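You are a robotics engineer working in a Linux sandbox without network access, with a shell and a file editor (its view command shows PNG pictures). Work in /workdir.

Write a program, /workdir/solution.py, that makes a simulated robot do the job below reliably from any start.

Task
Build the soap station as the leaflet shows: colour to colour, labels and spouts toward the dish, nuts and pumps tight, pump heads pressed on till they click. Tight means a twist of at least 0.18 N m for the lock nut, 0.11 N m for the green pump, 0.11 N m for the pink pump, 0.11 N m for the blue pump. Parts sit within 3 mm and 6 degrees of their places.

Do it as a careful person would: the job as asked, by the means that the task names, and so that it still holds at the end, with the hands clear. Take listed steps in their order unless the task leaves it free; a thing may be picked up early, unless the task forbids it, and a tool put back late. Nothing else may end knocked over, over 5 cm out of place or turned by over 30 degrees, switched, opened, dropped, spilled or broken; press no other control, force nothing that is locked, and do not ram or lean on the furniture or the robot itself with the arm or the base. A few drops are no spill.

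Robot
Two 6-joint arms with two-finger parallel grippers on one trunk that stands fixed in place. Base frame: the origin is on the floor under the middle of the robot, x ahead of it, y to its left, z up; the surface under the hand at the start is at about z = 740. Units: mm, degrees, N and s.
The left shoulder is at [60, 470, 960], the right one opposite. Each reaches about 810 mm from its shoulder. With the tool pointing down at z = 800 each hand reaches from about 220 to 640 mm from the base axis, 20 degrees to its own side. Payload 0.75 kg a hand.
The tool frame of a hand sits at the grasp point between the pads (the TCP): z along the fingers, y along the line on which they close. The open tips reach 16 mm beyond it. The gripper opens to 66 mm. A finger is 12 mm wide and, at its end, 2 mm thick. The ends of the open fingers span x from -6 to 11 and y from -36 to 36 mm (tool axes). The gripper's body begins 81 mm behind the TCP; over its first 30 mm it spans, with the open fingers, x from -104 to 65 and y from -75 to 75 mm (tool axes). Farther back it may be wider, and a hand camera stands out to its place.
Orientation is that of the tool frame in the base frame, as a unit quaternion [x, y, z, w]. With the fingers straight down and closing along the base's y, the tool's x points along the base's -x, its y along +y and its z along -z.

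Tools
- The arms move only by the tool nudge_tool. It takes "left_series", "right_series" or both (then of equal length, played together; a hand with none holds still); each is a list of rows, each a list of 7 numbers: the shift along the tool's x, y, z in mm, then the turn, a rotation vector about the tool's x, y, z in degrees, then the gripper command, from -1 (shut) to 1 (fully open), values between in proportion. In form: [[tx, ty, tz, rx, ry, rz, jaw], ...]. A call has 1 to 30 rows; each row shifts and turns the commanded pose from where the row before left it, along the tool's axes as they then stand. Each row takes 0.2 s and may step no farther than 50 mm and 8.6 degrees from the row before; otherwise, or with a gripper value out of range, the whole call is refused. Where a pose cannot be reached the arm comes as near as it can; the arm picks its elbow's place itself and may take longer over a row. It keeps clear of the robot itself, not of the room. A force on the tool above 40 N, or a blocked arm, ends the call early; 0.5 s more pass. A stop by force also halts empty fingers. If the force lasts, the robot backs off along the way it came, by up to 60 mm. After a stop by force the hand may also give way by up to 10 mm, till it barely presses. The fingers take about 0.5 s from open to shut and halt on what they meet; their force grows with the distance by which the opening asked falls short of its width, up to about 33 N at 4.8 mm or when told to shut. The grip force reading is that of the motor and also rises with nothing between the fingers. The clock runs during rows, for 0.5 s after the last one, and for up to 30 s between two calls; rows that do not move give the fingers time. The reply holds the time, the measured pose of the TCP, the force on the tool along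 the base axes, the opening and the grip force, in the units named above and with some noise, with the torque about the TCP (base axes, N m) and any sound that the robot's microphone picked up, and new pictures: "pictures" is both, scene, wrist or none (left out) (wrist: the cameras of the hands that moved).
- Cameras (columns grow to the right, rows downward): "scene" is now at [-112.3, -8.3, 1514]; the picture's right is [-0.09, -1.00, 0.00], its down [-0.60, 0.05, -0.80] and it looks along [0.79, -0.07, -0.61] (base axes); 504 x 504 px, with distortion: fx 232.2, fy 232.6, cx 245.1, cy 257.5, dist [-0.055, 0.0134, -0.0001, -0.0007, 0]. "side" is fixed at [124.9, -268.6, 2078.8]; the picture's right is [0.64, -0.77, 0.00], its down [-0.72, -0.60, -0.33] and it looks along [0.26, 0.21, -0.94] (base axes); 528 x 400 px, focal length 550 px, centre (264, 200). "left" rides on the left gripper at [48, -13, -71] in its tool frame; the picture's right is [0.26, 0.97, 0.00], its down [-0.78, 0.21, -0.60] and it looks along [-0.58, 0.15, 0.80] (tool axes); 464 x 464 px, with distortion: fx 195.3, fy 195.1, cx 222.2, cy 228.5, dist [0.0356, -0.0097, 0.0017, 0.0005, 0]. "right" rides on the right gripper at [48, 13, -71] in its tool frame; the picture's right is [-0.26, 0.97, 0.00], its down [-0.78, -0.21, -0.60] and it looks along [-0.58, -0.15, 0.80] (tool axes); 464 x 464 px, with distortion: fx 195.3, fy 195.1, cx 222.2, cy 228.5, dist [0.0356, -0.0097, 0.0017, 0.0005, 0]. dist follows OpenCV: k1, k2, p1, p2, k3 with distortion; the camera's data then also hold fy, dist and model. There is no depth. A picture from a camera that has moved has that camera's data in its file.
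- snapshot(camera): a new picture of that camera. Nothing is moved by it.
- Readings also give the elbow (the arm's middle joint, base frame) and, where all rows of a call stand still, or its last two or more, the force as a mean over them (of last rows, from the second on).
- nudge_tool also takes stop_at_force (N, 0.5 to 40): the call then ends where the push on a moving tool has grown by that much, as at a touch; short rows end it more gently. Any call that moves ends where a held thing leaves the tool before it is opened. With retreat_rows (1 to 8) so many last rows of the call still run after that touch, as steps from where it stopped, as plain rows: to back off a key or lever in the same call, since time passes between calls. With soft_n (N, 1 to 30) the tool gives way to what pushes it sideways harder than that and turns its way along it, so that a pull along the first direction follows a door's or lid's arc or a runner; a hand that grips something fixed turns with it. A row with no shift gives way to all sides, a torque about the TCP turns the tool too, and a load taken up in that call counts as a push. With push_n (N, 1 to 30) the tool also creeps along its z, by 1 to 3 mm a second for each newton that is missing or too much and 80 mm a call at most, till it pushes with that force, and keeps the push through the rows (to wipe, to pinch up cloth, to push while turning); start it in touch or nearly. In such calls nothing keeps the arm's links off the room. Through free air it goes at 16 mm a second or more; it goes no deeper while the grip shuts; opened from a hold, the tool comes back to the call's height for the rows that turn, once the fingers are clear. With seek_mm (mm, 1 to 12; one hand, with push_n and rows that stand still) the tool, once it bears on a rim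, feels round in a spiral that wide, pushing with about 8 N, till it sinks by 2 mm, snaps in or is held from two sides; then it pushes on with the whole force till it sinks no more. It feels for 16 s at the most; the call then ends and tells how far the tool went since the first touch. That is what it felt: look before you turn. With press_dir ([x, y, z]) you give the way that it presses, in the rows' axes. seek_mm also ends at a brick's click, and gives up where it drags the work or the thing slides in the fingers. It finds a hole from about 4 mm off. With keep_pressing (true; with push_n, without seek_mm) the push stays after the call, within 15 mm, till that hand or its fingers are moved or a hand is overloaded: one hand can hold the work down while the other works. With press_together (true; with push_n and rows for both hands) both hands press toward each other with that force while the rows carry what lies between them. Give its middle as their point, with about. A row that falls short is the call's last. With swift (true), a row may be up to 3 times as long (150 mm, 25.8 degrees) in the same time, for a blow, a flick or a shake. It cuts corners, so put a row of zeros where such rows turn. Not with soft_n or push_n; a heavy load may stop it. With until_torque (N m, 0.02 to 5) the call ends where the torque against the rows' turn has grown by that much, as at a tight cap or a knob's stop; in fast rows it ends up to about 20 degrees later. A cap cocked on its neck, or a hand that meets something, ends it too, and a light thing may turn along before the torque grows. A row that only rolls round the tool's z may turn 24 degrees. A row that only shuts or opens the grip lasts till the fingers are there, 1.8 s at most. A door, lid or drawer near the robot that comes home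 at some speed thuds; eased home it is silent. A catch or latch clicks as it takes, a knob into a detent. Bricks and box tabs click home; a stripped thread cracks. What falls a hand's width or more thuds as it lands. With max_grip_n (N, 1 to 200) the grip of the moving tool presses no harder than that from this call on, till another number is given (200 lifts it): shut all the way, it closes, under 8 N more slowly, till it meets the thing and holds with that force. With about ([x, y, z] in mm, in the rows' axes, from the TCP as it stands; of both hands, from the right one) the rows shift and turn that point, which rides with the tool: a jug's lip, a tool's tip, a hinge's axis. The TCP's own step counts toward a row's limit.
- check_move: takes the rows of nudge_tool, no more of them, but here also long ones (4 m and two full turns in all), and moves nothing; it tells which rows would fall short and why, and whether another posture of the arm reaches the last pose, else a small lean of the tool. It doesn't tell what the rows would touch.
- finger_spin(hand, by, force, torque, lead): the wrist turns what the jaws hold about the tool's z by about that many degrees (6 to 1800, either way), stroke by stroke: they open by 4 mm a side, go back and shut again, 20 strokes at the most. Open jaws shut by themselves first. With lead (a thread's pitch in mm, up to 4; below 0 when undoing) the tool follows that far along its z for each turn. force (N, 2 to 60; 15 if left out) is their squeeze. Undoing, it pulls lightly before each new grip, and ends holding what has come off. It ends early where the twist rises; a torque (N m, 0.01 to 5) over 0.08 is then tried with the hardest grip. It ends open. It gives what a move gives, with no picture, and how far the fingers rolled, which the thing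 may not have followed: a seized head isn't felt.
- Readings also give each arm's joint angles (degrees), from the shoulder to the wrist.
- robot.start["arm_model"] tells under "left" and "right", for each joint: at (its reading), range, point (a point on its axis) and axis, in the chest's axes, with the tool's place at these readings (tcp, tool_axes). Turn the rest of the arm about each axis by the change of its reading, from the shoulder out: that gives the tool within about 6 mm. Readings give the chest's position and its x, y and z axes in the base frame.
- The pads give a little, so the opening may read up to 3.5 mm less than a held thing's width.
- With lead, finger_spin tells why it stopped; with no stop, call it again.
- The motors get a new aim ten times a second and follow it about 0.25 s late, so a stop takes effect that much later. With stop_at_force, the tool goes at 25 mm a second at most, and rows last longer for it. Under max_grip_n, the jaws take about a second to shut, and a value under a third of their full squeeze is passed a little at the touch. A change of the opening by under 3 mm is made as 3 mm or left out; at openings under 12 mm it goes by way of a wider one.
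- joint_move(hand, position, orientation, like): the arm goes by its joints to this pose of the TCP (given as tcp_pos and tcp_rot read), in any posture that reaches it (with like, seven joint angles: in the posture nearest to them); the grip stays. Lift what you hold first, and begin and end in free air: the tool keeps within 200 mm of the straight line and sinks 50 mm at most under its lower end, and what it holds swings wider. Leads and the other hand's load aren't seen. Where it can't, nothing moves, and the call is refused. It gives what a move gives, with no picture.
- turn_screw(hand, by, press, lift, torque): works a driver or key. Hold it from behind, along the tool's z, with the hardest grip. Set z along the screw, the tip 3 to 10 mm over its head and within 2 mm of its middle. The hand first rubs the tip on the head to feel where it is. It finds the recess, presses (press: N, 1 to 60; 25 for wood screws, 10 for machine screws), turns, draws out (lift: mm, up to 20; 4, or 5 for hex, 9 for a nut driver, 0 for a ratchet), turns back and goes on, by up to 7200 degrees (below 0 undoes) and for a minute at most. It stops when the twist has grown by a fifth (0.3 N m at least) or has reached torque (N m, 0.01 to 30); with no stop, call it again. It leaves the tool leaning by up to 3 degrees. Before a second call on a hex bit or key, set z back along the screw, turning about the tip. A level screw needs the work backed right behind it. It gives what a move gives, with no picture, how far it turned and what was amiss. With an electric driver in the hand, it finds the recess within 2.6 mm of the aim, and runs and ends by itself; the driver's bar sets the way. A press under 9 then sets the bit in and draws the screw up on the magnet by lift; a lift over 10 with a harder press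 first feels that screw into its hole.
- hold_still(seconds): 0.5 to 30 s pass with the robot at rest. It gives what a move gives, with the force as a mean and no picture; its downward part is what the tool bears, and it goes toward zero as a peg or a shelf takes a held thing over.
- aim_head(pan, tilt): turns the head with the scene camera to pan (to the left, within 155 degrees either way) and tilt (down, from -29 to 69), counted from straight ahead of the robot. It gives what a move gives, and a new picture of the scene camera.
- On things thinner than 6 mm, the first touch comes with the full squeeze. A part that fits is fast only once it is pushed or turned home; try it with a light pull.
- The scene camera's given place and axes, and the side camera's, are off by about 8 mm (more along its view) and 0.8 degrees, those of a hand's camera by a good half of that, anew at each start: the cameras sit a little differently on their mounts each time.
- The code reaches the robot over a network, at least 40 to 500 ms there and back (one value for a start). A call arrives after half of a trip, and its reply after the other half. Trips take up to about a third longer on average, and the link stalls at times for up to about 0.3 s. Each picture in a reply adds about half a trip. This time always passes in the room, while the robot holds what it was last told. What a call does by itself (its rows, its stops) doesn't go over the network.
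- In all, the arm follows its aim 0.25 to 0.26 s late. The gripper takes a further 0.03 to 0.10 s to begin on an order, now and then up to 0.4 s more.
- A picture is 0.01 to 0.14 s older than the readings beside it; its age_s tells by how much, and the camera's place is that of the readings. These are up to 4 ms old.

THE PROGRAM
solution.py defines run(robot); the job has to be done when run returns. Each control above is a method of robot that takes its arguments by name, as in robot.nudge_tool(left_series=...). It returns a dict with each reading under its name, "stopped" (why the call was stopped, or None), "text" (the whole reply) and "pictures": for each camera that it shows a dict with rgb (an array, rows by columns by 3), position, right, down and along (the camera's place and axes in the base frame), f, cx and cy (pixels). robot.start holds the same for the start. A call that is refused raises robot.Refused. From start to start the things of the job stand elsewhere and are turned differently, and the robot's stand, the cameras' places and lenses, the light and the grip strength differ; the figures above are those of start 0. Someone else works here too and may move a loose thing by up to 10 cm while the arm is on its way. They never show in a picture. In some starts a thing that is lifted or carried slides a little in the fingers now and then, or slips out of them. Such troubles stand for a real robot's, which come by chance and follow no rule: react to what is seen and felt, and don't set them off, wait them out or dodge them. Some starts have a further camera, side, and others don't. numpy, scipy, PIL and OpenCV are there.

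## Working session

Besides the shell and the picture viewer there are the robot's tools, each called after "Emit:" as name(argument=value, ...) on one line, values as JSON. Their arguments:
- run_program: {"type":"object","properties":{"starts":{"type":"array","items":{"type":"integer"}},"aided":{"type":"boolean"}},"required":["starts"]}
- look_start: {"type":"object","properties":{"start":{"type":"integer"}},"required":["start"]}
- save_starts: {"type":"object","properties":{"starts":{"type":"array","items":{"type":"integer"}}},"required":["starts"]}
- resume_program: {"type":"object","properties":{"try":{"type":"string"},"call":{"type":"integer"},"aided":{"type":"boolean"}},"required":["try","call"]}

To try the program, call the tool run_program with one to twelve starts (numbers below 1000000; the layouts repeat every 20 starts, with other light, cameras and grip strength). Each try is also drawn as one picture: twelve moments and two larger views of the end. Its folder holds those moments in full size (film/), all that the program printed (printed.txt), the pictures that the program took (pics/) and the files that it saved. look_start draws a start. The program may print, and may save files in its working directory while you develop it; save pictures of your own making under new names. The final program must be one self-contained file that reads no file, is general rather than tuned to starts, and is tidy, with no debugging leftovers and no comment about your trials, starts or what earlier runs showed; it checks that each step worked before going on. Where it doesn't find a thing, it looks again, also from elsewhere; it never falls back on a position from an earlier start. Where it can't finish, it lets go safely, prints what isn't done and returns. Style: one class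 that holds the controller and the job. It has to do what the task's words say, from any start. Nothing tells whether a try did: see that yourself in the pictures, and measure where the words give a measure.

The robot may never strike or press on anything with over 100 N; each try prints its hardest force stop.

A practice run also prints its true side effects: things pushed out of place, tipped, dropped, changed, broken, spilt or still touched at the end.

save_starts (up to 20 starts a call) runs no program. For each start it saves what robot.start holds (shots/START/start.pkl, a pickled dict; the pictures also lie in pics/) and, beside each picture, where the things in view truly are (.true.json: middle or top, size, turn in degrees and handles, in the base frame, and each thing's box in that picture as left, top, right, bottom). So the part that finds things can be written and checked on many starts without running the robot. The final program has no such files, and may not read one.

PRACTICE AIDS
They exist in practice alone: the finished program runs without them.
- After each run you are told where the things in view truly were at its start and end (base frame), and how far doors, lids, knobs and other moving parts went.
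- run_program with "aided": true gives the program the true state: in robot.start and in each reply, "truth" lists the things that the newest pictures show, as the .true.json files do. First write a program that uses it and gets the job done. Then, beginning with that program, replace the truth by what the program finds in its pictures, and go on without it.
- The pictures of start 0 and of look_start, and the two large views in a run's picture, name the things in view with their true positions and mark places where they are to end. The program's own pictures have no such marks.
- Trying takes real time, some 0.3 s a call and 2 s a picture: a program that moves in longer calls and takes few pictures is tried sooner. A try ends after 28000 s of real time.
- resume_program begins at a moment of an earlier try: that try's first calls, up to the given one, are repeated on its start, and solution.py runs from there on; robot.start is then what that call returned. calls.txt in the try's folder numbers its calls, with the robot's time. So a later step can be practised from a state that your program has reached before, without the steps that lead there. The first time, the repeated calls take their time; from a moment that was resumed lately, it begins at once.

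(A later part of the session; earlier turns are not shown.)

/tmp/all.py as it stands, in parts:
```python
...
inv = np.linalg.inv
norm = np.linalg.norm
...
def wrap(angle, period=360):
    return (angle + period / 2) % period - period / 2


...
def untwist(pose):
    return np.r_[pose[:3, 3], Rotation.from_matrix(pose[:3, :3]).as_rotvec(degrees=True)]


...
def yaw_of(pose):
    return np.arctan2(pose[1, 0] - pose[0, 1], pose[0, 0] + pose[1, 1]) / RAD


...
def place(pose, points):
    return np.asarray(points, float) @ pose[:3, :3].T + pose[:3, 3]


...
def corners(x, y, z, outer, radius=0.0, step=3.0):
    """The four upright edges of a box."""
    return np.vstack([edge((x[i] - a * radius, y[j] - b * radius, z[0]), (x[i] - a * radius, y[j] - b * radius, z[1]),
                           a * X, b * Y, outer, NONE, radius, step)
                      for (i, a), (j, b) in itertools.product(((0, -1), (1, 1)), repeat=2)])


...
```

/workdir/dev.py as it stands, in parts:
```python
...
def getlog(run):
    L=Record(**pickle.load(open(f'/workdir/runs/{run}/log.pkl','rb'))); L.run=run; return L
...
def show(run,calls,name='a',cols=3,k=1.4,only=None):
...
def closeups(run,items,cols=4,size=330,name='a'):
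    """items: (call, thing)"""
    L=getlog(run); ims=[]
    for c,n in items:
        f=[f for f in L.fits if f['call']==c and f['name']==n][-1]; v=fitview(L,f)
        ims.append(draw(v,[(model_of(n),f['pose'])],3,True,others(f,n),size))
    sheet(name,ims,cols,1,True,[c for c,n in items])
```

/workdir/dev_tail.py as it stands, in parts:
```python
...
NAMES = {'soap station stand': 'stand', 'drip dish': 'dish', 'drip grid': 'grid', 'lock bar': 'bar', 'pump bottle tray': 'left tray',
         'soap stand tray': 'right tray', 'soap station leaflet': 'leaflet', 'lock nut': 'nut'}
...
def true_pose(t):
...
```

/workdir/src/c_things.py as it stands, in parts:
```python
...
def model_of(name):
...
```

```bash
cd /workdir; cat dev.py; cat tr.py; cat dev_tail.py; python tr.py 033_start202 234 256 f | cut -c1-200
```

```text
import glob
open('/tmp/all.py','w').write('\n'.join(open(_f).read() for _f in sorted(glob.glob('/workdir/src/[a-z]_*.py')))); exec(compile(open('/tmp/all.py').read(),'/tmp/all.py','exec'))
import pickle, json, time
from tools import load, truth, save, sheet, zoom, pic
np.set_printoptions(precision=2,suppress=True,linewidth=200)
SH={'left':np.array([60,470,960.]),'right':np.array([60,-470,960.])}
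def tcp(r,h): return frame(Rotation.from_quat(r[h+'_tcp_rot']).as_matrix(),r[h+'_tcp_pos'])
def draw(view,items,k=3,crop=True,behind=(),size=None):
    S=[project_edges(view,m,p,behind) for m,p in items]; S=[s for s in S if s is not None]
    im=cv2.resize(view.rgb.clip(0,255).astype('uint8'),None,fx=k,fy=k,interpolation=cv2.INTER_CUBIC)
    for s in S:
        o,pl=find_edges(view,s,2)
        for (u,v),a,b in zip(s.uv,o,pl):
            cv2.circle(im,(int((u+.5)*k),int((v+.5)*k)),1,(0,255,255) if b>.2 and abs(a)<1 else (255,0,0),-1)
    if crop and S:
        uv=np.vstack([s.uv for s in S]); c=(uv.min(0)+uv.max(0))/2; r=(uv.max(0)-uv.min(0)).max()/2+12
        im=cv2.getRectSubPix(im,(int(2*r*k),int(2*r*k)),tuple(float(x) for x in (c*k).round()))
    if size: im=cv2.resize(im,(size,size),interpolation=cv2.INTER_AREA if im.shape[0]>size else cv2.INTER_CUBIC)
    return im
def darkmask(view):
    m=(blurred(view,1).max(2)<62).astype('uint8'); m=cv2.morphologyEx(m,cv2.MORPH_OPEN,np.ones((7,7)))
    view.covered=cv2.dilate(m,np.ones((9,9))).astype('float32')
from scipy.optimize import least_squares
from scipy.spatial import cKDTree
import inspect
def refine_dims(fn,names,obs,rounds=3,fixed={},bias=True):
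    """obs: list of [view,pose,cov,behind]; poses are refitted (prior: the given pose), dims updated"""
    g={k:p.default for k,p in inspect.signature(fn).parameters.items()}; g.update(fixed)
    for it in range(rounds):
        M=fn(**g); Ms=[fn(**{**g,k:g[k]+.002}) for k in names]
        n=len(names)+1; H=np.eye(n)*.05; b=np.zeros(n); rms=[]
        if not bias: H[-1,-1]=1e9
        for v,T,cov,beh in obs:
            f=fit_pose(v,M,T,cov,beh,search=False); s=project_edges(v,M,f.pose,beh)
            if s is None: continue
            o,pl=find_edges(v,s,2.5); w=2*s.weight*pl/(1+(o/.9)**2)**2
            A=np.einsum('ni,nij->nj',s.normal,s.motion); B=[]
            for m in Ms:
                P=visible_edges(m,inv(f.pose)[:3,3])[0]; d,i=cKDTree(P).query(s.points)
                B.append(np.where(d<.02,np.einsum('nj,nj->n',A[:,:3],P[i]-s.points)/.002,0))
            B=np.array(B+[(s.cue[:,3]==0)*np.sign(s.cue[:,:3].sum(1).round(3))]).T
            Pi=inv(cov+1e-8*np.eye(6)); away=untwist(inv(T)@f.pose)
            Haa=inv((A.T*w)@A+Pi); Hab=(A.T*w)@B
            H+=(B.T*w)@B-Hab.T@Haa@Hab; b+=B.T@(w*o)-Hab.T@Haa@(A.T@(w*o)-Pi@away); rms.append(np.sqrt((w*o*o).sum()/w.sum()))
        d=np.linalg.solve(H,b); sd=np.sqrt(np.diag(inv(H)))
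        for k,x in zip(names,d): g[k]+=x
        print(' '.join('%s=%.2f(%.2f)'%(k,g[k],e) for k,e in zip(names,sd)),'bias %.2f'%d[-1],'rms %.2f'%np.mean(rms))
    return g
def getlog(run):
    L=Record(**pickle.load(open(f'/workdir/runs/{run}/log.pkl','rb'))); L.run=run; return L
def picture(L,call,cam):
    p=dict(L.calls[call-1][2]['pictures'][cam]); k=sum(1 for c in L.calls[call:] if isinstance(c[2],dict) and cam in c[2]['pictures']); f=sorted(glob.glob(f'/workdir/runs/{L.run}/pics/*_{cam}.png'))[-1-k]
    p['rgb']=cv2.imread(f)[...,::-1]; assert p['rgb'].sum()==p['sum'],f
    return p
def fitview(L,f):
    v=make_view(picture(L,f['call'],f['arm'])); v.arm=Record(width=f['width'],mount=f['mount']); SoapStation.cover(None,v); v.pose=f['cam']; return v
def others(f,name):
    return [(model_of(n),inv(f['cam'])@p) for n,p in f['world'].items() if n!=name]
def show(run,calls,name='a',cols=3,k=1.4,only=None):
    L=getlog(run); ims=[]
    calls=[next(k for k in range(c,c+50) if isinstance(L.calls[k-1][2],dict) and L.calls[k-1][2]['pictures']) for c in calls]
    for c in calls:
        F=[f for f in L.fits if f['call']==c]
        if not F:
            cam=list(L.calls[c-1][2]['pictures'])[0]; ims.append(cv2.resize(picture(L,c,cam)['rgb'].copy(),(int(464*k),)*2)); continue
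        v=fitview(L,F[-1]); im=cv2.resize(v.rgb.clip(0,255).astype('uint8'),None,fx=k,fy=k,interpolation=cv2.INTER_CUBIC)
        for f in {f['name']:f for f in F}.values():
            if f['name']=='fingers' or only is not None and f['name'] not in only: continue
            s=project_edges(v,model_of(f['name']),f['pose'],others(f,f['name']))
            if s is None: continue
            o,pl=find_edges(v,s,2)
            for (u,w),a,b in zip(s.uv,o,pl): cv2.circle(im,(int((u+.5)*k),int((w+.5)*k)),1 if k>1.3 else 0,((0,255,255) if f['good'] else (255,255,0)) if b>.2 and abs(a)<1 else (255,0,0),-1)
        cv2.drawContours(im,cv2.findContours(cv2.resize((v.covered>.5).astype('uint8'),im.shape[:2]),0,1)[0],-1,(160,120,0),1)
        ims.append(cv2.resize(im,(int(464*k),)*2))
    sheet(name,ims,cols,1,True,calls)

exec(compile(open('/workdir/dev_tail.py').read(),'dev_tail.py','exec'))
def offline(run,cls=None):
    L=getlog(run); job=(cls or Dev)(Record(start=L.start)); return L,job
def views_of(L,job,first=0,last=9999):
    for i,(n,a,r) in enumerate(L.calls):
        if not isinstance(r,dict) or not first<=i+1<=last or 'time_s' not in r: continue
        job.read(r)
        for arm in job.arms:
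            if arm.name in r['pictures']:
                v=make_view(picture(L,i+1,arm.name)); v.arm=arm; v.q=arm.q; v.call=i+1; v.width=arm.width; job.cover(v)
                job.renew(job.jitter,(.2,.2,.2,.08,.08,.08)); job.loosen(arm.slot[:6],.015); yield v
def closeups(run,items,cols=4,size=330,name='a'):
    """items: (call, thing)"""
    L=getlog(run); ims=[]
    for c,n in items:
        f=[f for f in L.fits if f['call']==c and f['name']==n][-1]; v=fitview(L,f)
        ims.append(draw(v,[(model_of(n),f['pose'])],3,True,others(f,n),size))
    sheet(name,ims,cols,1,True,[c for c,n in items])
import sys,re
run=sys.argv[1]; a=int(sys.argv[2]) if len(sys.argv)>2 else 0; b=int(sys.argv[3]) if len(sys.argv)>3 else 99999; mode=sys.argv[4] if len(sys.argv)>4 else ''
out=[]
for l in open(f'/workdir/runs/{run}/trace.txt'):
    w=l.split()
    if not w: continue
    if not w[0].isdigit(): out.append(l.rstrip()[:160]); continue
    if not a<=int(w[0])<=b or 'stops so far' in l: continue
    t=' '.join(w[2:]); t=re.sub(r'-?\d+\.\d*(e-?\d+)?',lambda m:('%.2f'%float(m[0]) if 'share' in t[:m.start()][-7:] or 'torque' in t or 'twist' in t else '%.1f'%float(m[0])).replace('.0 ',' '),t); t=re.sub(r'-?0\.0\b','0',t).replace('[ ','[').replace(' ]',']'); t=re.sub(r'\.0\b','',t)
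    if w[2]=='fit' and (' ok ' in t and 'f' not in mode or 'fingers' in t): continue
    if w[2] in('locate','label') and int(w[0])<30: continue
    if 's' in mode and w[2] not in ('TROUBLE','STOPPED','truth','relay','drag','plan','twist','confirm','REFUSED','cpu','locate'): continue
    if w[2]=="sunk" and out and "v" not in mode: out[-1]+=' >'+t[5:].strip('[]').split()[2]; continue
    if w[2]=='lag' and 'v' not in mode: out[-1]+=' '+t[4:]; continue
    if w[2]=="roll" and out and "v" not in mode: out[-1]+=' %s:%s'%(w[3].split('.')[0],w[5][:4]); continue
    out.append(w[0]+' '+t[:150])
print('\n'.join(out))


# ======================================================================== development harness
import pickle, time, traceback, base64, zlib
np.set_printoptions(precision=2, suppress=True, linewidth=200)
NAMES = {'soap station stand': 'stand', 'drip dish': 'dish', 'drip grid': 'grid', 'lock bar': 'bar', 'pump bottle tray': 'left tray',
         'soap stand tray': 'right tray', 'soap station leaflet': 'leaflet', 'lock nut': 'nut'}
for _c in COLOURS:
    NAMES.update({_c + ' pump bottle': _c + ' bottle', _c + ' pump': _c + ' pump', _c + ' pump head': _c + ' head'})
LOG = Record(calls=[], fits=[], lines=[], shots=0, t=0.0, states={}, truth={}, quiet=True)


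def note(*words):
    LOG.lines.append('%3d %6.1f ' % (len(LOG.calls), LOG.t) + ' '.join(str(w) for w in words))
    if not LOG.quiet:
        print(LOG.lines[-1])


class Logged:
    def __init__(self, robot):
        self.robot, self.Refused, self.start = robot, robot.Refused, robot.start
        LOG.start = {k: v for k, v in robot.start.items()}

    def __getattr__(self, name):
        if name == 'truth': raise AttributeError(name)
        def call(**args):
            try:
                r = getattr(self.robot, name)(**args)
            except self.Refused as e:
                LOG.calls.append((name, args, str(e))); note('REFUSED', name, e); raise
            light = {k: v for k, v in r.items() if k != 'pictures'}
            light['pictures'] = {c: {**{k: v for k, v in p.items() if k != 'rgb'}, 'sum': int(np.asarray(p['rgb']).sum())} for c, p in r.get('pictures', {}).items()}
            LOG.calls.append((name, args, light)); LOG.t = r.get('time_s', LOG.t)
            if r.get('pictures') and r.get('truth'): self.truth = {i: t for i, t in enumerate(r['truth'])}
            if r.get('stopped'): note('STOPPED', name, r['stopped'])
            known = ('time_s', 'left_', 'right_', 'head pan', 'chest', 'head pan', 'left joints', 'right joints', 'truth', 'text', 'pictures', 'stopped', 'stops so far')
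            extra = {k: v for k, v in r.items() if not k.startswith(known)}
            if extra: note(name, extra)
            return r
        return call


def true_pose(t):
    name = NAMES.get(t['name'], '')
    pose = upright(*t['centre'][:2], t['foot_top_z'][0], t['yaw'])
    if name.endswith('pump'): pose = pose @ shift(z=70)
    if name.endswith('head'): pose = pose @ shift(y=21.5)
    if name.endswith('tray'): pose = pose @ turn(Z, 90)
    return pose




class Dev(SoapStation):
    def match(self, view, model, pose, dependence, behind=(), doubt=0.0):
        fit = super().match(view, model, pose, dependence, behind, doubt)
        fit.name = next((n for n, t in self.things.items() if t.model is model and np.allclose(self.pose_of(t), pose)), 'fingers')
        fit.view, fit.expected, fit.wide = view, inv(self.pose_of(view.arm) @ view.arm.mount) @ pose, np.ndim(doubt) > 0 and np.abs(doubt).max() > 0
        return fit

    def absorb(self, fit, least):
        super().absorb(fit, least); view = fit.view
        LOG.fits.append(dict(call=len(LOG.calls), name=fit.name, arm=view.arm.name, expected=fit.expected, pose=fit.pose, good=fit.good, cov=fit.cov,
                             width=view.arm.width, mount=view.arm.mount, cam=self.pose_of(view.arm) @ view.arm.mount, q=view.arm.q, share=fit.share,
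                             world={n: self.pose_of(t) for n, t in self.things.items()}))
        if fit.count or fit.share: note('   fit', fit.name, ({1: 'SLID', 0.1: 'ok crept'}.get(getattr(fit, 'slid', 0), 'ok ')) if fit.good else 'BAD', 'share %.2f n %d off %.1f' % (fit.share, fit.count, fit.off), fit.away.round(1))
        return fit

    def follow(self, arm, path, look=False, push=None, **options):
        q0, aim0 = arm.q, arm.aim
        view = super().follow(arm, path, look, push, **options)
        if getattr(LOG, 'moves', False): note('      want', path[-1] - q0, 'err', arm.q - path[-1], 'tcp', (self.tool_at(arm, arm.q) - self.tool_at(arm, path[-1]))[:3, 3].round(1))
        return view

    def checkpoint(self, label):
        state = {k: v for k, v in vars(self).items() if k not in ('robot', 'views', 'reply')}
        for t in self.things.values(): t.model = t.kind = None
        LOG.states[len(LOG.calls)] = pickle.dumps(state)
        self.relink()
        note('=====', label)
        if hasattr(self.robot, 'truth'):
            T = self.robot.truth; st = next((true_pose(t) for t in T.values() if NAMES.get(t['name'], '') == 'stand'), None)
            for t in T.values():
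                if st is not None and label.split(' ', 1)[-1].rstrip(' 12') == NAMES.get(t['name'], ''): note('  truth', t['name'], untwist(inv(st) @ true_pose(t)).round(1)[[0, 1, 2, 5]])

    def restore(self, blob):
        self.slips = []; vars(self).update(pickle.loads(blob))
        self.relink()

    def relink(self):
        for n, t in self.things.items(): t.model, t.kind = model_of(n), kind_of(n)


def run(robot):
    t0 = time.process_time()
    if STATE:
        job = Dev.__new__(Dev); job.robot, job.views = Logged(robot), []; LOG.calls += [('', {}, '')] * BASE
        job.restore(zlib.decompress(base64.b64decode(STATE))); job.read(robot.start)
    else:
        job = Dev(Logged(robot))
    try:
        experiment(job)
    except Exception:
        note(traceback.format_exc()[-500:]); print(traceback.format_exc()[-150:])
    note('cpu %.0f' % (time.process_time() - t0))
    if LOG.quiet:
        pickle.dump(vars(LOG), open('log.pkl', 'wb')); open('trace.txt', 'w').write('\n'.join(LOG.lines) + '\n')
    return job
234 fit blue bottle ok share 0.58 n 76 off 1.7 [0 2.3 -0.7 0.4 -0.3 -1.2]
236 fit blue bottle ok share 0.50 n 68 off 1.3 [0 0.5 0.1 0.4 0 -0.1]
239 fit blue bottle ok share 0.55 n 77 off 1 [0.1 0.3 0.2 0.3 0.1 -0.1]
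240 gripped blue bottle 20.6 of 22 [-0.1 -1.4 -1.2 0.3 0 0.2]
241 fit blue bottle ok share 0.59 n 67 off 1.7 [0.9 -1.9 0.2 -0.7 -0.4 0.5]
243 fit stand ok share 0.80 n 219 off 0.7 [0.2 0.2 -0.4 0 -0.1 0]
243 fit blue bottle ok crept share 0.52 n 59 off 1.3 [1.6 -2 0.3 -0.7 -0.6 -0.1]
245 fit stand ok share 0.85 n 232 off 0.8 [0.1 0.3 0 0.1 0 0]
245 fit blue bottle ok share 0.51 n 58 off 0.3 [-0.1 0 0 0 0.1 -0.2]
246 fit stand ok share 0.88 n 214 off 0.8 [-0.3 -0.2 0.1 0 0.1 0]
246 fit blue bottle ok share 0.52 n 59 off 0.3 [0 0 0 0 0 -0.1]
247 fit stand ok share 0.82 n 199 off 0.5 [0 -0.1 0.1 0 0 0.1]
247 fit blue bottle ok share 0.51 n 58 off 0.2 [0 0 0 0 0 -0.1]
247 hover [-0.8 -1 23.1 -0.1 0.2 -0.1] >21.2 >20.5 >20.4 >20.4
254 fit stand ok share 0.86 n 220 off 0.7 [-0.1 0.1 0.2 0 0.1 0]
254 fit blue bottle ok share 0.52 n 59 off 0.4 [0 0.1 0 0.1 0 -0.1]
255 fit stand ok share 0.86 n 221 off 0.6 [-0.1 0.1 0.2 0 0 0]
255 fit blue bottle ok share 0.53 n 60 off 0.3 [0 0 0 0.1 0 0]
255 hover [0.1 0.5 24.8 -0.2 0.3 0.1] >21
```

```bash
cd /workdir; cat src/e_core.py
```

```text
class Trouble(Exception):
    """A step did not work."""


class SoapStation:
    """Keeps an estimate of the arms' errors and of where the things are, moves the arms, and does the job."""

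    # ------------------------------------------------------------ the estimate

    def __init__(self, robot):
        self.robot, self.things, self.trays, self.rng = robot, {}, [], np.random.default_rng(0)
        self.panels, self.slips, self.unexplored, self.clicks, self.misses = [], [], TALLEST, 0, 0
        self.cov = np.zeros((0, 0))
        self.jitter = self.reserve(np.zeros(6))
        self.arms = [self.make_arm(name, side) for name, side in (('left', 1), ('right', -1))]
        self.read(robot.start)
        for arm in self.arms:
            arm.aim = arm.q - sag(arm.q)

    def reserve(self, sigmas):
        """Makes room in the covariance for further unknowns, and tells their indices."""
        first = len(self.cov)
        self.cov = np.pad(self.cov, (0, len(sigmas)))
        self.cov[first:, first:] = np.diag(np.square(sigmas))
        return np.arange(first, len(self.cov))

    def make_arm(self, name, side):
        start = self.robot.start
        shoulder = np.array([60.0, 470.0 * side, 0]) + start['chest position']
        sigmas = np.array(ARM_ERRORS)
        if side > 0:
            sigmas[[12, 13, 17]] = 0  # the left shoulder fixes the frame in which things are told
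        return Record(name=name, side=side, shoulder=shoulder, base=shift(*shoulder), offset=np.zeros(6),
                      mount=inv(self.tcp(start, name)) @ make_view(start['pictures'][name]).pose,
                      slot=self.reserve(sigmas), lead=np.zeros(6), jaw=1.0, held=None)

    def add_thing(self, name, pose, sigmas):
        """Takes a thing to lie loose at this pose, with these deviations along and about the base's axes."""
        slot = self.things[name].slot if name in self.things else self.reserve(np.zeros(6))
        thing = self.things.setdefault(name, Record(name=name, model=model_of(name), kind=kind_of(name), slot=slot))
        thing.seat, thing.turned, thing.twist, thing.clicked, thing.least = None, 0.0, 0.0, False, 0.48
        self.assume(thing, None, pose, sigmas, frame(pose[:3, :3].T))
        return thing

    def assume(self, thing, parent, pose, sigmas, about=np.eye(4)):
        """Starts afresh on where a thing is: at this pose, in the frame of a parent thing, a hand or the base."""
        thing.parent, thing.pose = parent, pose
        self.renew(thing.slot, 0)
        self.cov[np.ix_(thing.slot, thing.slot)] = spread(sigmas, about)

    def renew(self, slot, sigmas):
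        self.cov[slot, :] = self.cov[:, slot] = 0
        self.cov[slot, slot] = np.square(sigmas)

    def loosen(self, slot, sigmas):
        self.cov[slot, slot] += np.square(sigmas)

    def pose_of(self, item):
        """The true pose of a thing or of an arm's tool."""
        if item is None:
            return np.eye(4)
        if hasattr(item, 'shoulder'):
            return self.tool_at(item, item.q)
        return self.pose_of(item.parent) @ item.pose

    @staticmethod
    def tool_at(arm, q):
        return arm.base @ forward(ORIGIN, q + arm.offset)

    @staticmethod
    def joints_for(arm, tool):
        return inverse(ORIGIN, inv(arm.base) @ tool) - arm.offset

    def dependence(self, item):
        """The small motions of a thing or tool, in the base frame, that a unit of each unknown makes."""
        if item is None:
            return np.zeros((6, len(self.cov)))
        if hasattr(item, 'shoulder'):
            h = self.dependence(None)
            h[:, item.slot[:6]] = adjoint(item.base) @ jacobian(ORIGIN, item.q + item.offset)
            h[:, item.slot[12:]] = adjoint(item.base)
            h[:, self.jitter] = adjoint(self.pose_of(item))
        else:
            h = self.dependence(item.parent)
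            h[:, item.slot] = adjoint(self.pose_of(item))
        return h

    def match(self, view, model, pose, dependence, behind=(), doubt=0.0):
        """Fits a model, expected at pose, to a hand's picture; doubt is a further covariance of that pose."""
        arm = view.arm
        camera = self.pose_of(arm) @ arm.mount
        h = dependence - self.dependence(arm)
        h[:, arm.slot[6:12]] -= adjoint(camera)
        h = adjoint(inv(pose)) @ h
        expected, cov = inv(camera) @ pose, h @ self.cov @ h.T + spread((0.15,) * 6) + doubt
        fit = fit_pose(view, model, expected, cov, [(other, inv(camera) @ at) for other, at in behind])
        fit.h, fit.prior, fit.away = h, cov, untwist(inv(expected) @ fit.pose)
        return fit

    def absorb(self, fit, least):
        """Corrects the estimate by a fit if that is convincing; a fit is lost if the picture speaks against it."""
        fit.good = fit.share >= least and fit.count >= 14 and fit.off < 5
        fit.lost = not fit.good and fit.shown >= 28
        if fit.good:
            gain = self.cov @ fit.h.T @ inv(np.eye(6) + fit.info @ (fit.prior + spread((0.02 * norm(fit.away),) * 6)))
            self.correct(gain @ (fit.info @ fit.away + fit.pull))
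            self.cov -= gain @ fit.info @ fit.h @ self.cov
            self.cov = (self.cov + self.cov.T) / 2
        return fit

    def correct(self, change):
        for arm in self.arms:
            arm.offset = arm.offset + change[arm.slot[:6]]
            arm.mount = arm.mount @ twist(change[arm.slot[6:12]])
            arm.base = arm.base @ twist(change[arm.slot[12:]])
        for thing in self.things.values():
            thing.pose = thing.pose @ twist(change[thing.slot])

    def see(self, view, thing, least=0.5, slides=((0.1, 1.5), (1, 5))):
        """Measures a thing in the newest picture, allowing that it has crept or slid if it then fits clearly better.

        slides are the shares of its slack that are tried, each with the penalty that its fit has to make up for.
        """
        known, best = (view, thing.model, self.pose_of(thing), self.dependence(thing), self.bodies(thing)), Record(score=-np.inf)
        for share, penalty in ((0, 0), *slides):
            if best.score < 21 - penalty:
                fit = self.match(*known, share * self.slack(thing))
                fit.score, fit.slid = 25 * fit.share * min(fit.count / 40, 1) - fit.off ** 2 / 2 - penalty, share
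                best = max(best, fit, key=lambda fit: fit.score)
        if best.share >= least:
            self.cov[np.ix_(thing.slot, thing.slot)] += best.slid * self.slack(thing)
        return self.absorb(best, least)

    def watch(self, view, *things):
        """Measures these things in a picture; the stand must not be lost from two pictures running."""
        fits = [self.see(view, thing, thing.least) for thing in things]
        if things[0] is self.things['stand']:
            self.misses = (self.misses + 1) * fits[0].lost
            if self.misses > 1:
                raise Trouble('the stand is not where it was')
        return fits

    def slack(self, thing):
        """The covariance of the ways in which a thing may have slid: in the fingers, on its seat or on the table."""
        if hasattr(thing.parent, 'shoulder'):
            return spread((3, 0.3, 3, 1, 5, 2), inv(thing.pose) @ shift(z=10))
        if thing.parent is not None:
            return spread(thing.kind.play)
        return spread((5, 5, 0.5, 0.3, 0.3, 4), frame(thing.pose[:3, :3].T))

    def see_fingers(self, view):
        """Measures where the camera sits on the hand, from the outline of the open fingers."""
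        arm, bare = view.arm, Record(**{**vars(view), 'covered': 0 * view.covered})
        edges = [np.c_[place(pose, model.edges[:, :3]), model.edges[:, 3:]] for model, pose in fingers_at(arm.width)]
        both = shape(edges, [box((0, 1), (0, 1), (100, 101))])
        return self.absorb(self.match(bare, both, self.pose_of(arm), self.dependence(arm)), 0.75)

    def cover(self, view):
        """Marks the part of a hand's picture that its fingers hide."""
        height, width = view.covered.shape
        uv = np.stack(np.meshgrid(np.arange(1.5, width, 4), np.arange(1.5, height, 4)), -1)
        ends, mask = 150 * rays(view, uv), False
        for model, pose in fingers_at(view.arm.width):
            camera = inv(pose) @ view.arm.mount
            mask = mask | hidden(model.planes, place(camera, ends), camera[:3, 3], 1.5)
        view.covered = cv2.resize(mask.reshape(uv.shape[:2]).astype(np.float32), (width, height))

    # ------------------------------------------------------------ moving

    @staticmethod
    def tcp(reply, name):
        return frame(Rotation.from_quat(reply[name + '_tcp_rot']).as_matrix(), reply[name + '_tcp_pos'])

    def read(self, reply):
        for arm in self.arms:
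            arm.q = inverse(arm.shoulder, self.tcp(reply, arm.name))
            arm.width = reply[arm.name + '_grip_width']
        self.clicks += any(word in reply.get('heard', '') for word in ('snap', 'click'))
        self.reply = reply

    def play(self, arm, aims, look=False, may_stop=False, **options):
        """Sends the arm's aim through these joint angles, one a row, and returns a picture if asked to look."""
        rows, at = [], forward(ORIGIN, arm.aim)
        for aim in [*aims, aims[-1]]:
            goal = forward(ORIGIN, aim)
            step = untwist(inv(at) @ goal)
            count = int(max(norm(step[:3]) / 49, norm(step[3:]) / 8.5)) + 1
            for left in range(count, 0, -1):
                step = untwist(inv(at) @ goal) / left
                rows.append([*map(float, step), arm.jaw])
                at = at @ twist(step)
        arm.aim = aims[-1]
        for first in range(0, len(rows), 30):
            view = self.nudge(arm, rows[first:first + 30], look and first + 30 >= len(rows), **options)
            if self.reply['stopped']:
                arm.aim, arm.lead = arm.q, np.zeros(6)
                if not may_stop:
                    raise Trouble(f'the {arm.name} arm was stopped: {self.reply["stopped"]}')
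                break
        return view

    def nudge(self, arm, rows, look, **options):
        self.read(self.robot.nudge_tool(**{arm.name + '_series': rows}, pictures='wrist' if look else 'none', **options))
        if not look:
            return None
        view = make_view(self.reply['pictures'][arm.name])
        view.arm, view.q = arm, arm.q
        self.cover(view)
        self.renew(self.jitter, (0.2, 0.2, 0.2, 0.08, 0.08, 0.08))
        self.loosen(arm.slot[:6], 0.015)
        if arm.held:
            self.cov[np.ix_(arm.held.slot, arm.held.slot)] += 0.002 * self.slack(arm.held)
        return view

    def follow(self, arm, path, look=False, push=None, loads=None, **options):
        """Moves through joint angles, each aim leading its joint by the friction.

        With push (N) it expects contact at the end; loads are forces and torques to be exerted along the way.
        """
        aims, aim, last, moved = [], arm.aim, arm.q, np.zeros(6, bool) | (loads is not None)
        for q in path:
            moving = np.abs(q - last) > 0.04
            last = np.where(moving, q, last)
            arm.lead = np.where(moving, np.sign(q - (path[len(aims) - 1] if aims else arm.q)), arm.lead)
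            moved |= moving
            aim = np.where(moved, last - sag(q) + arm.lead * friction(q), aim)
            aims.append(aim)
        if loads is not None:
            aims = [aim + self.strain(arm, q, *load) for aim, q, load in zip(aims, path, loads)]
        if push is not None:
            strain = self.strain(arm, path[-1], push)
            aims += [aim + strain * share for share in eased(norm(push) / 3)]
        view = self.play(arm, aims, look, **options)
        if push is None and loads is None:
            rest, band = arm.q - sag(arm.q), friction(arm.q)
            arm.aim = np.where(moved, 0.3 * arm.aim + 0.7 * (rest + arm.lead * band), np.clip(arm.aim, rest - band, rest + band))
        return view

    def strain(self, arm, q, force, torque=ORIGIN):
        """The lead of the aims that makes the tool push with this force (N) and torque (N mm)."""
        motion = adjoint(inv(shift(*self.tool_at(arm, q)[:3, 3])) @ arm.base) @ jacobian(ORIGIN, q + arm.offset)
        return motion.T @ np.r_[force, torque * RAD] / STIFFNESS

    def line(self, arm, start, goal, pace=25.0):
        """The joint angles along a straight way, at pace mm a row."""
        step = untwist(inv(start) @ goal)
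        shares = eased(max(norm(step[:3]) / pace, norm(step[3:]) / min(7, pace / 2)))
        return [self.joints_for(arm, start @ twist(step * share)) for share in shares]

    def swing(self, arm, start, goal, pace):
        """The joint angles along an even way between two postures."""
        tools = [forward(ORIGIN, start + (goal - start) * share) for share in np.linspace(0, 1, 7)]
        steps = np.array([untwist(inv(a) @ b) for a, b in zip(tools, tools[1:])])
        rows = 6 * max(norm(steps[:, :3], axis=1).max() / pace, norm(steps[:, 3:], axis=1).max() / 8)
        return [start + (goal - start) * share for share in eased(rows)]

    def slide(self, arm, goal, pace=25.0, **options):
        return self.follow(arm, self.line(arm, self.pose_of(arm), goal, pace), **options)

    def relax(self, arm):
        """Takes the strain off the joints, so that the hand stays where it is when it lets go."""
        arm.lead = np.zeros(6)
        self.play(arm, [arm.aim + (arm.q - sag(arm.q) - arm.aim) * share for share in (0.4, 0.8, 1)])

    def look(self, arm):
        return self.play(arm, [arm.aim], look=True)

    def set_jaws(self, arm, width, look=False, **options):
        arm.jaw = float(np.clip(width / 33 - 1, -1, 1))
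        return self.play(arm, [arm.aim], look, **options)

    # ------------------------------------------------------------ keeping clear

    def bodies(self, *but):
        return [(thing.model, self.pose_of(thing)) for thing in self.things.values() if all(thing is not other for other in but)]

    def obstacles(self, *but):
        return np.vstack([place(pose, model.skin) for model, pose in self.bodies(*but)] + [PLINTH])

    def clearance(self, arm, q, points, width, load=None, limit=20.0):
        """The least distance, up to limit, of hand, forearm and load (model, pose in the hand) from points and table."""
        frames = [arm.base @ link for link in links(ORIGIN, q + arm.offset)]
        bodies = hand_at(frames[6], width) + ([(load[0], frames[6] @ load[1])] if load else [])
        height = min(place(pose, model.corners)[:, 2].min() for model, pose in bodies) - self.floor_at(frames[6][:3, 3])
        return gap_to(points, bodies + [(FOREARM_BODY, frames[3])], min(limit, height - self.unexplored))

    def raised(self, arm, q, level):
        """A posture with the tool as at q but no lower than level, drawn toward the shoulder as far as need be."""
        tool = self.tool_at(arm, q)
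        tool[2, 3] = max(tool[2, 3], level)
        inward = unit((arm.shoulder - tool[:3, 3]) * (1, 1, 0))
        for pull in range(0, 200, 10):
            above = self.joints_for(arm, shift(*inward * pull) @ tool)
            if above[2] > min(q[2], 32) - 0.1:
                break
        above[5] = q[5] + wrap(above[5] - q[5])
        return np.clip(above, np.minimum(q, JOINT_LOW), np.maximum(q, JOINT_HIGH))

    def rise(self, arm, height, pace=12.0, **options):
        """Draws the hand up, straight as far as its reach allows."""
        goal = withdrawn(self.pose_of(arm), height)
        path = list(itertools.takewhile(lambda q: q[2] > 14, self.line(arm, self.pose_of(arm), goal, pace)))
        last = path[-1] if path else arm.q
        return self.follow(arm, path + self.swing(arm, last, self.raised(arm, last, goal[2, 3]), pace), **options)

    def travel(self, arm, goal, look=False, margin=14.0):
        """Goes to a tool pose in free air, by the lowest way that keeps clear of everything."""
        end = self.joints_for(arm, goal)
        load = (arm.held.model, arm.held.pose) if arm.held else None
        points, width = self.obstacles(arm.held), arm.width if arm.held else max(arm.width, 33 * (arm.jaw + 1))
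        ends = [(self.tool_at(arm, q)[:3, 3], self.clearance(arm, q, points, width, load)) for q in (arm.q, end)]

        def spare(q):
            at = self.tool_at(arm, q)[:3, 3]
            needed = min(margin, *(gap - 1.5 + 0.15 * norm(at - point) for point, gap in ends))
            return self.clearance(arm, q, points, width, load, margin) - needed

        best = None
        for level in range(770 if arm.held else 890, 1080, 30):
            stops = [arm.q, self.raised(arm, arm.q, level), self.raised(arm, end, level), end]
            legs = [(a, b) for a, b in zip(stops, stops[1:]) if np.abs(a - b).max() > 0.05] or [(arm.q, end)]
            least = min(spare(q) for a, b in legs for q in self.swing(arm, a, b, 14))
            if best is None or least > best[0]:
                best = least, legs
            if least >= 0:
                break
        if best[0] < -margin / 2:
            raise Trouble(f'the {arm.name} arm has no clear way')
        path = [q for a, b in best[1] for q in self.swing(arm, a, b, 30 if arm.held else 44)]
        return self.follow(arm, path, look)

    def park(self, arm):
        self.travel(arm, pointing(arm.shoulder + (250, 40 * arm.side, 70), 0))

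    def make_room(self, arm):
        for other in self.arms:
            if other is not arm and norm(self.pose_of(other)[:2, 3] - other.shoulder[:2]) > 300:
                self.park(other)

    def viewpoint(self, arm, target, distance, yaw, tilt, lean=0.0):
        """The tool pose from which the hand's camera shows a point in the free part of its picture."""
        tool = pointing(ORIGIN, yaw, tilt, lean)
        return shift(*target - place(tool, arm.mount[:3, 3] + distance * unit((-0.33, 0.08 * arm.side, 0.94)))) @ tool
```

```bash
cd /workdir; python -c "
from dev import *
show('033_start202',[234,239,247,262,397,497],k=1.1)
"
```

```text
(no output)
```

View /workdir/v/a.png

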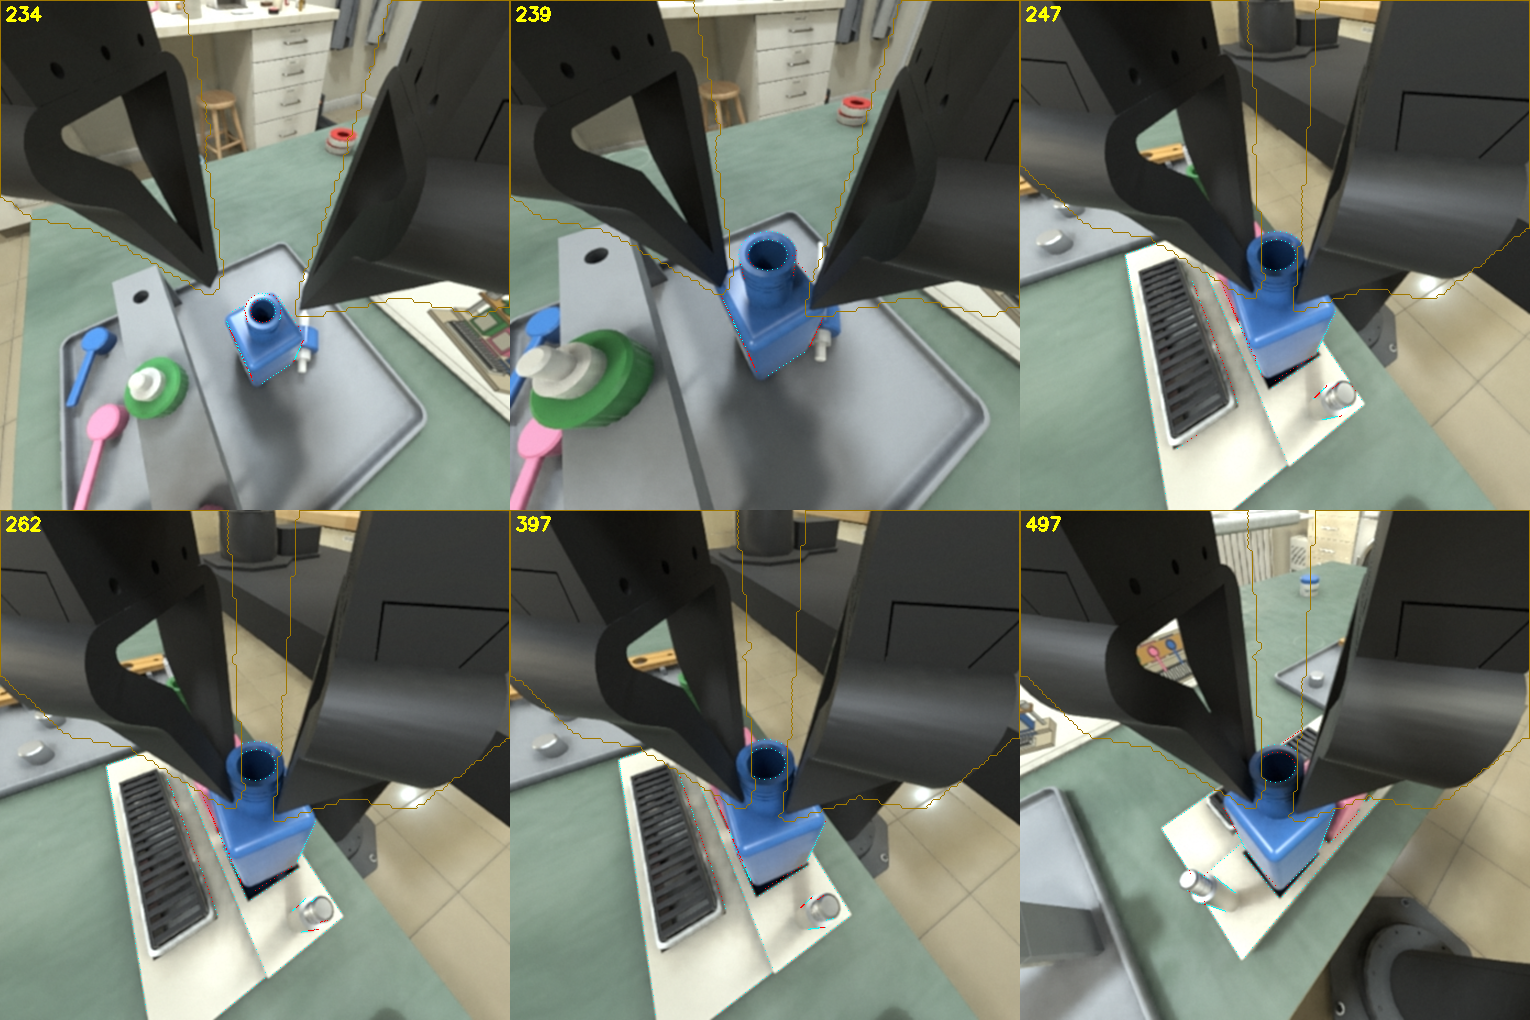

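```bash
cd /workdir; cat > t38.py <<'E'
from dev import *
import sys
run,name=sys.argv[1],sys.argv[2]; a,b=int(sys.argv[3]),int(sys.argv[4])
L=getlog(run)
for f in L.fits:
    if f['name']==name and a<=f['call']<=b:
        T=L.calls[f['call']-1][2].get('truth',[])
        st=[true_pose(t) for t in T if NAMES.get(t['name'])=='stand']; th=[t for t in T if NAMES.get(t['name'])==name.rstrip(' 12')]
        if not st or not th: continue
        est=inv(f['world']['stand'])@f['world'][name]
        c=place(est,(model_of(name).corners.min(0)+model_of(name).corners.max(0))/2)
        t=min(th,key=lambda t:norm(place(inv(st[0]),np.array(t['centre']))-c))
        print(f['call'],'share %.2f'%f['share'],'est centre',c.round(1),'yaw %.1f'%yaw_of(est),'true',place(inv(st[0]),np.array(t['centre'])).round(1),'%.1f'%wrap(t['yaw']-yaw_of(st[0])),'height %.1f'%(t['foot_top_z'][1]-t['foot_top_z'][0]), 'est tilt',untwist(est)[3:5].round(1))
E
python t38.py 033_start202 'blue bottle' 234 262; python t38.py 033_start202 'blue bottle' 490 520;  python t38.py 033_start202 'pink bottle' 209 220; python -c "
from dev import *
closeups('033_start202',[(239,'blue bottle'),(241,'blue bottle'),(243,'blue bottle'),(247,'blue bottle')],2,500)"
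```

```text
234 share 0.58 est centre [ 293.5 -103.4   58.6] yaw 179.5 true [ 293. -103.   60.] -180.0 height 112.0 est tilt [0.6 0.4]
236 share 0.50 est centre [ 293.5 -103.5   58.6] yaw 179.4 true [ 293. -103.   60.] -180.0 height 112.0 est tilt [0.5 0.9]
239 share 0.55 est centre [ 293.4 -103.5   58.8] yaw 179.3 true [ 293. -103.   60.] -180.0 height 112.0 est tilt [0.5 1.1]
241 share 0.59 est centre [294.4 -99.8  93.6] yaw 179.9 true [ 294. -100.   95.] -180.0 height 113.0 est tilt [ 0.9 -0.8]
243 share 0.52 est centre [ 57.2  33.9 109.8] yaw 0.0 true [ 57.  36. 109.] -7.0 height 112.0 est tilt [-0.6 -0.4]
245 share 0.51 est centre [57.7 35.6 92.2] yaw -0.1 true [57. 37. 91.] -7.0 height 114.0 est tilt [ 0.3 -0. ]
246 share 0.52 est centre [57.9 35.6 91.6] yaw -0.2 true [57. 37. 91.] -7.0 height 113.0 est tilt [ 0.3 -0. ]
247 share 0.51 est centre [56.4 34.1 90.8] yaw -0.1 true [56. 36. 90.] -7.0 height 114.0 est tilt [-0.1  0.2]
254 share 0.52 est centre [57.3 35.6 92.5] yaw 0.1 true [57. 37. 92.] -7.0 height 113.0 est tilt [-0.3  0.3]
255 share 0.53 est centre [57.3 35.7 92.5] yaw 0.1 true [57. 37. 92.] -7.0 height 113.0 est tilt [-0.2  0.3]
262 share 0.50 est centre [55.7 35.  92.8] yaw -0.1 true [55. 37. 92.] -8.0 height 114.0 est tilt [-0.   0.2]
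491 share 0.93 est centre [ 216.9 -147.1   94.4] yaw 88.8 true [ 217. -148.   95.] 88.0 height 112.0 est tilt [ 0.2 -0. ]
492 share 0.59 est centre [ 56.4  35.3 108.5] yaw -0.2 true [ 56.  35. 108.] -4.0 height 113.0 est tilt [0.2 0. ]
494 share 0.65 est centre [57.5 34.8 90.9] yaw 0.1 true [58. 35. 90.] -3.0 height 112.0 est tilt [-0.3 -0.1]
495 share 0.69 est centre [58.1 35.4 90.5] yaw -0.1 true [58. 35. 90.] -3.0 height 113.0 est tilt [ 0.  -0.2]
497 share 0.64 est centre [55.4 34.4 93.7] yaw -0.1 true [55. 35. 93.] -3.0 height 112.0 est tilt [0.  0.3]
505 share 0.73 est centre [57.1 35.9 89. ] yaw -0.1 true [58. 36. 89.] -3.0 height 113.0 est tilt [ 0.5 -0.8]
506 share 0.76 est centre [58.  34.9 88.3] yaw -0.4 true [59. 35. 88.] -3.0 height 113.0 est tilt [ 0.3 -1.1]
508 share 0.76 est centre [59.4 36.6 90.8] yaw -0.1 true [60. 37. 91.] -2.0 height 113.0 est tilt [ 0.6 -0.5]
518 share 0.60 est centre [56.8 34.7 67.8] yaw -0.4 true [57. 35. 68.] -2.0 height 112.0 est tilt [0.1 0.1]
210 share 0.97 est centre [ 373.  -143.    93.7] yaw 86.9 true [ 373. -144.   94.] 87.0 height 113.0 est tilt [ 0.6 -0.4]
211 share 0.87 est centre [  0.1  33.9 108.8] yaw 0.2 true [  1.  34. 109.] 0.0 height 112.0 est tilt [ 0.2 -0. ]
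213 share 0.91 est centre [ 0.8 35.9 90.9] yaw 0.2 true [ 1. 36. 91.] 0.0 height 112.0 est tilt [ 0.2 -0.2]
214 share 0.93 est centre [-0.4 34.7 90.2] yaw 0.1 true [ 0. 35. 90.] 0.0 height 112.0 est tilt [ 0. -0.]
220 share 0.78 est centre [-0.9 33.8 67.7] yaw 0.3 true [ 0. 34. 68.] 0.0 height 112.0 est tilt [0.1 0. ]
```

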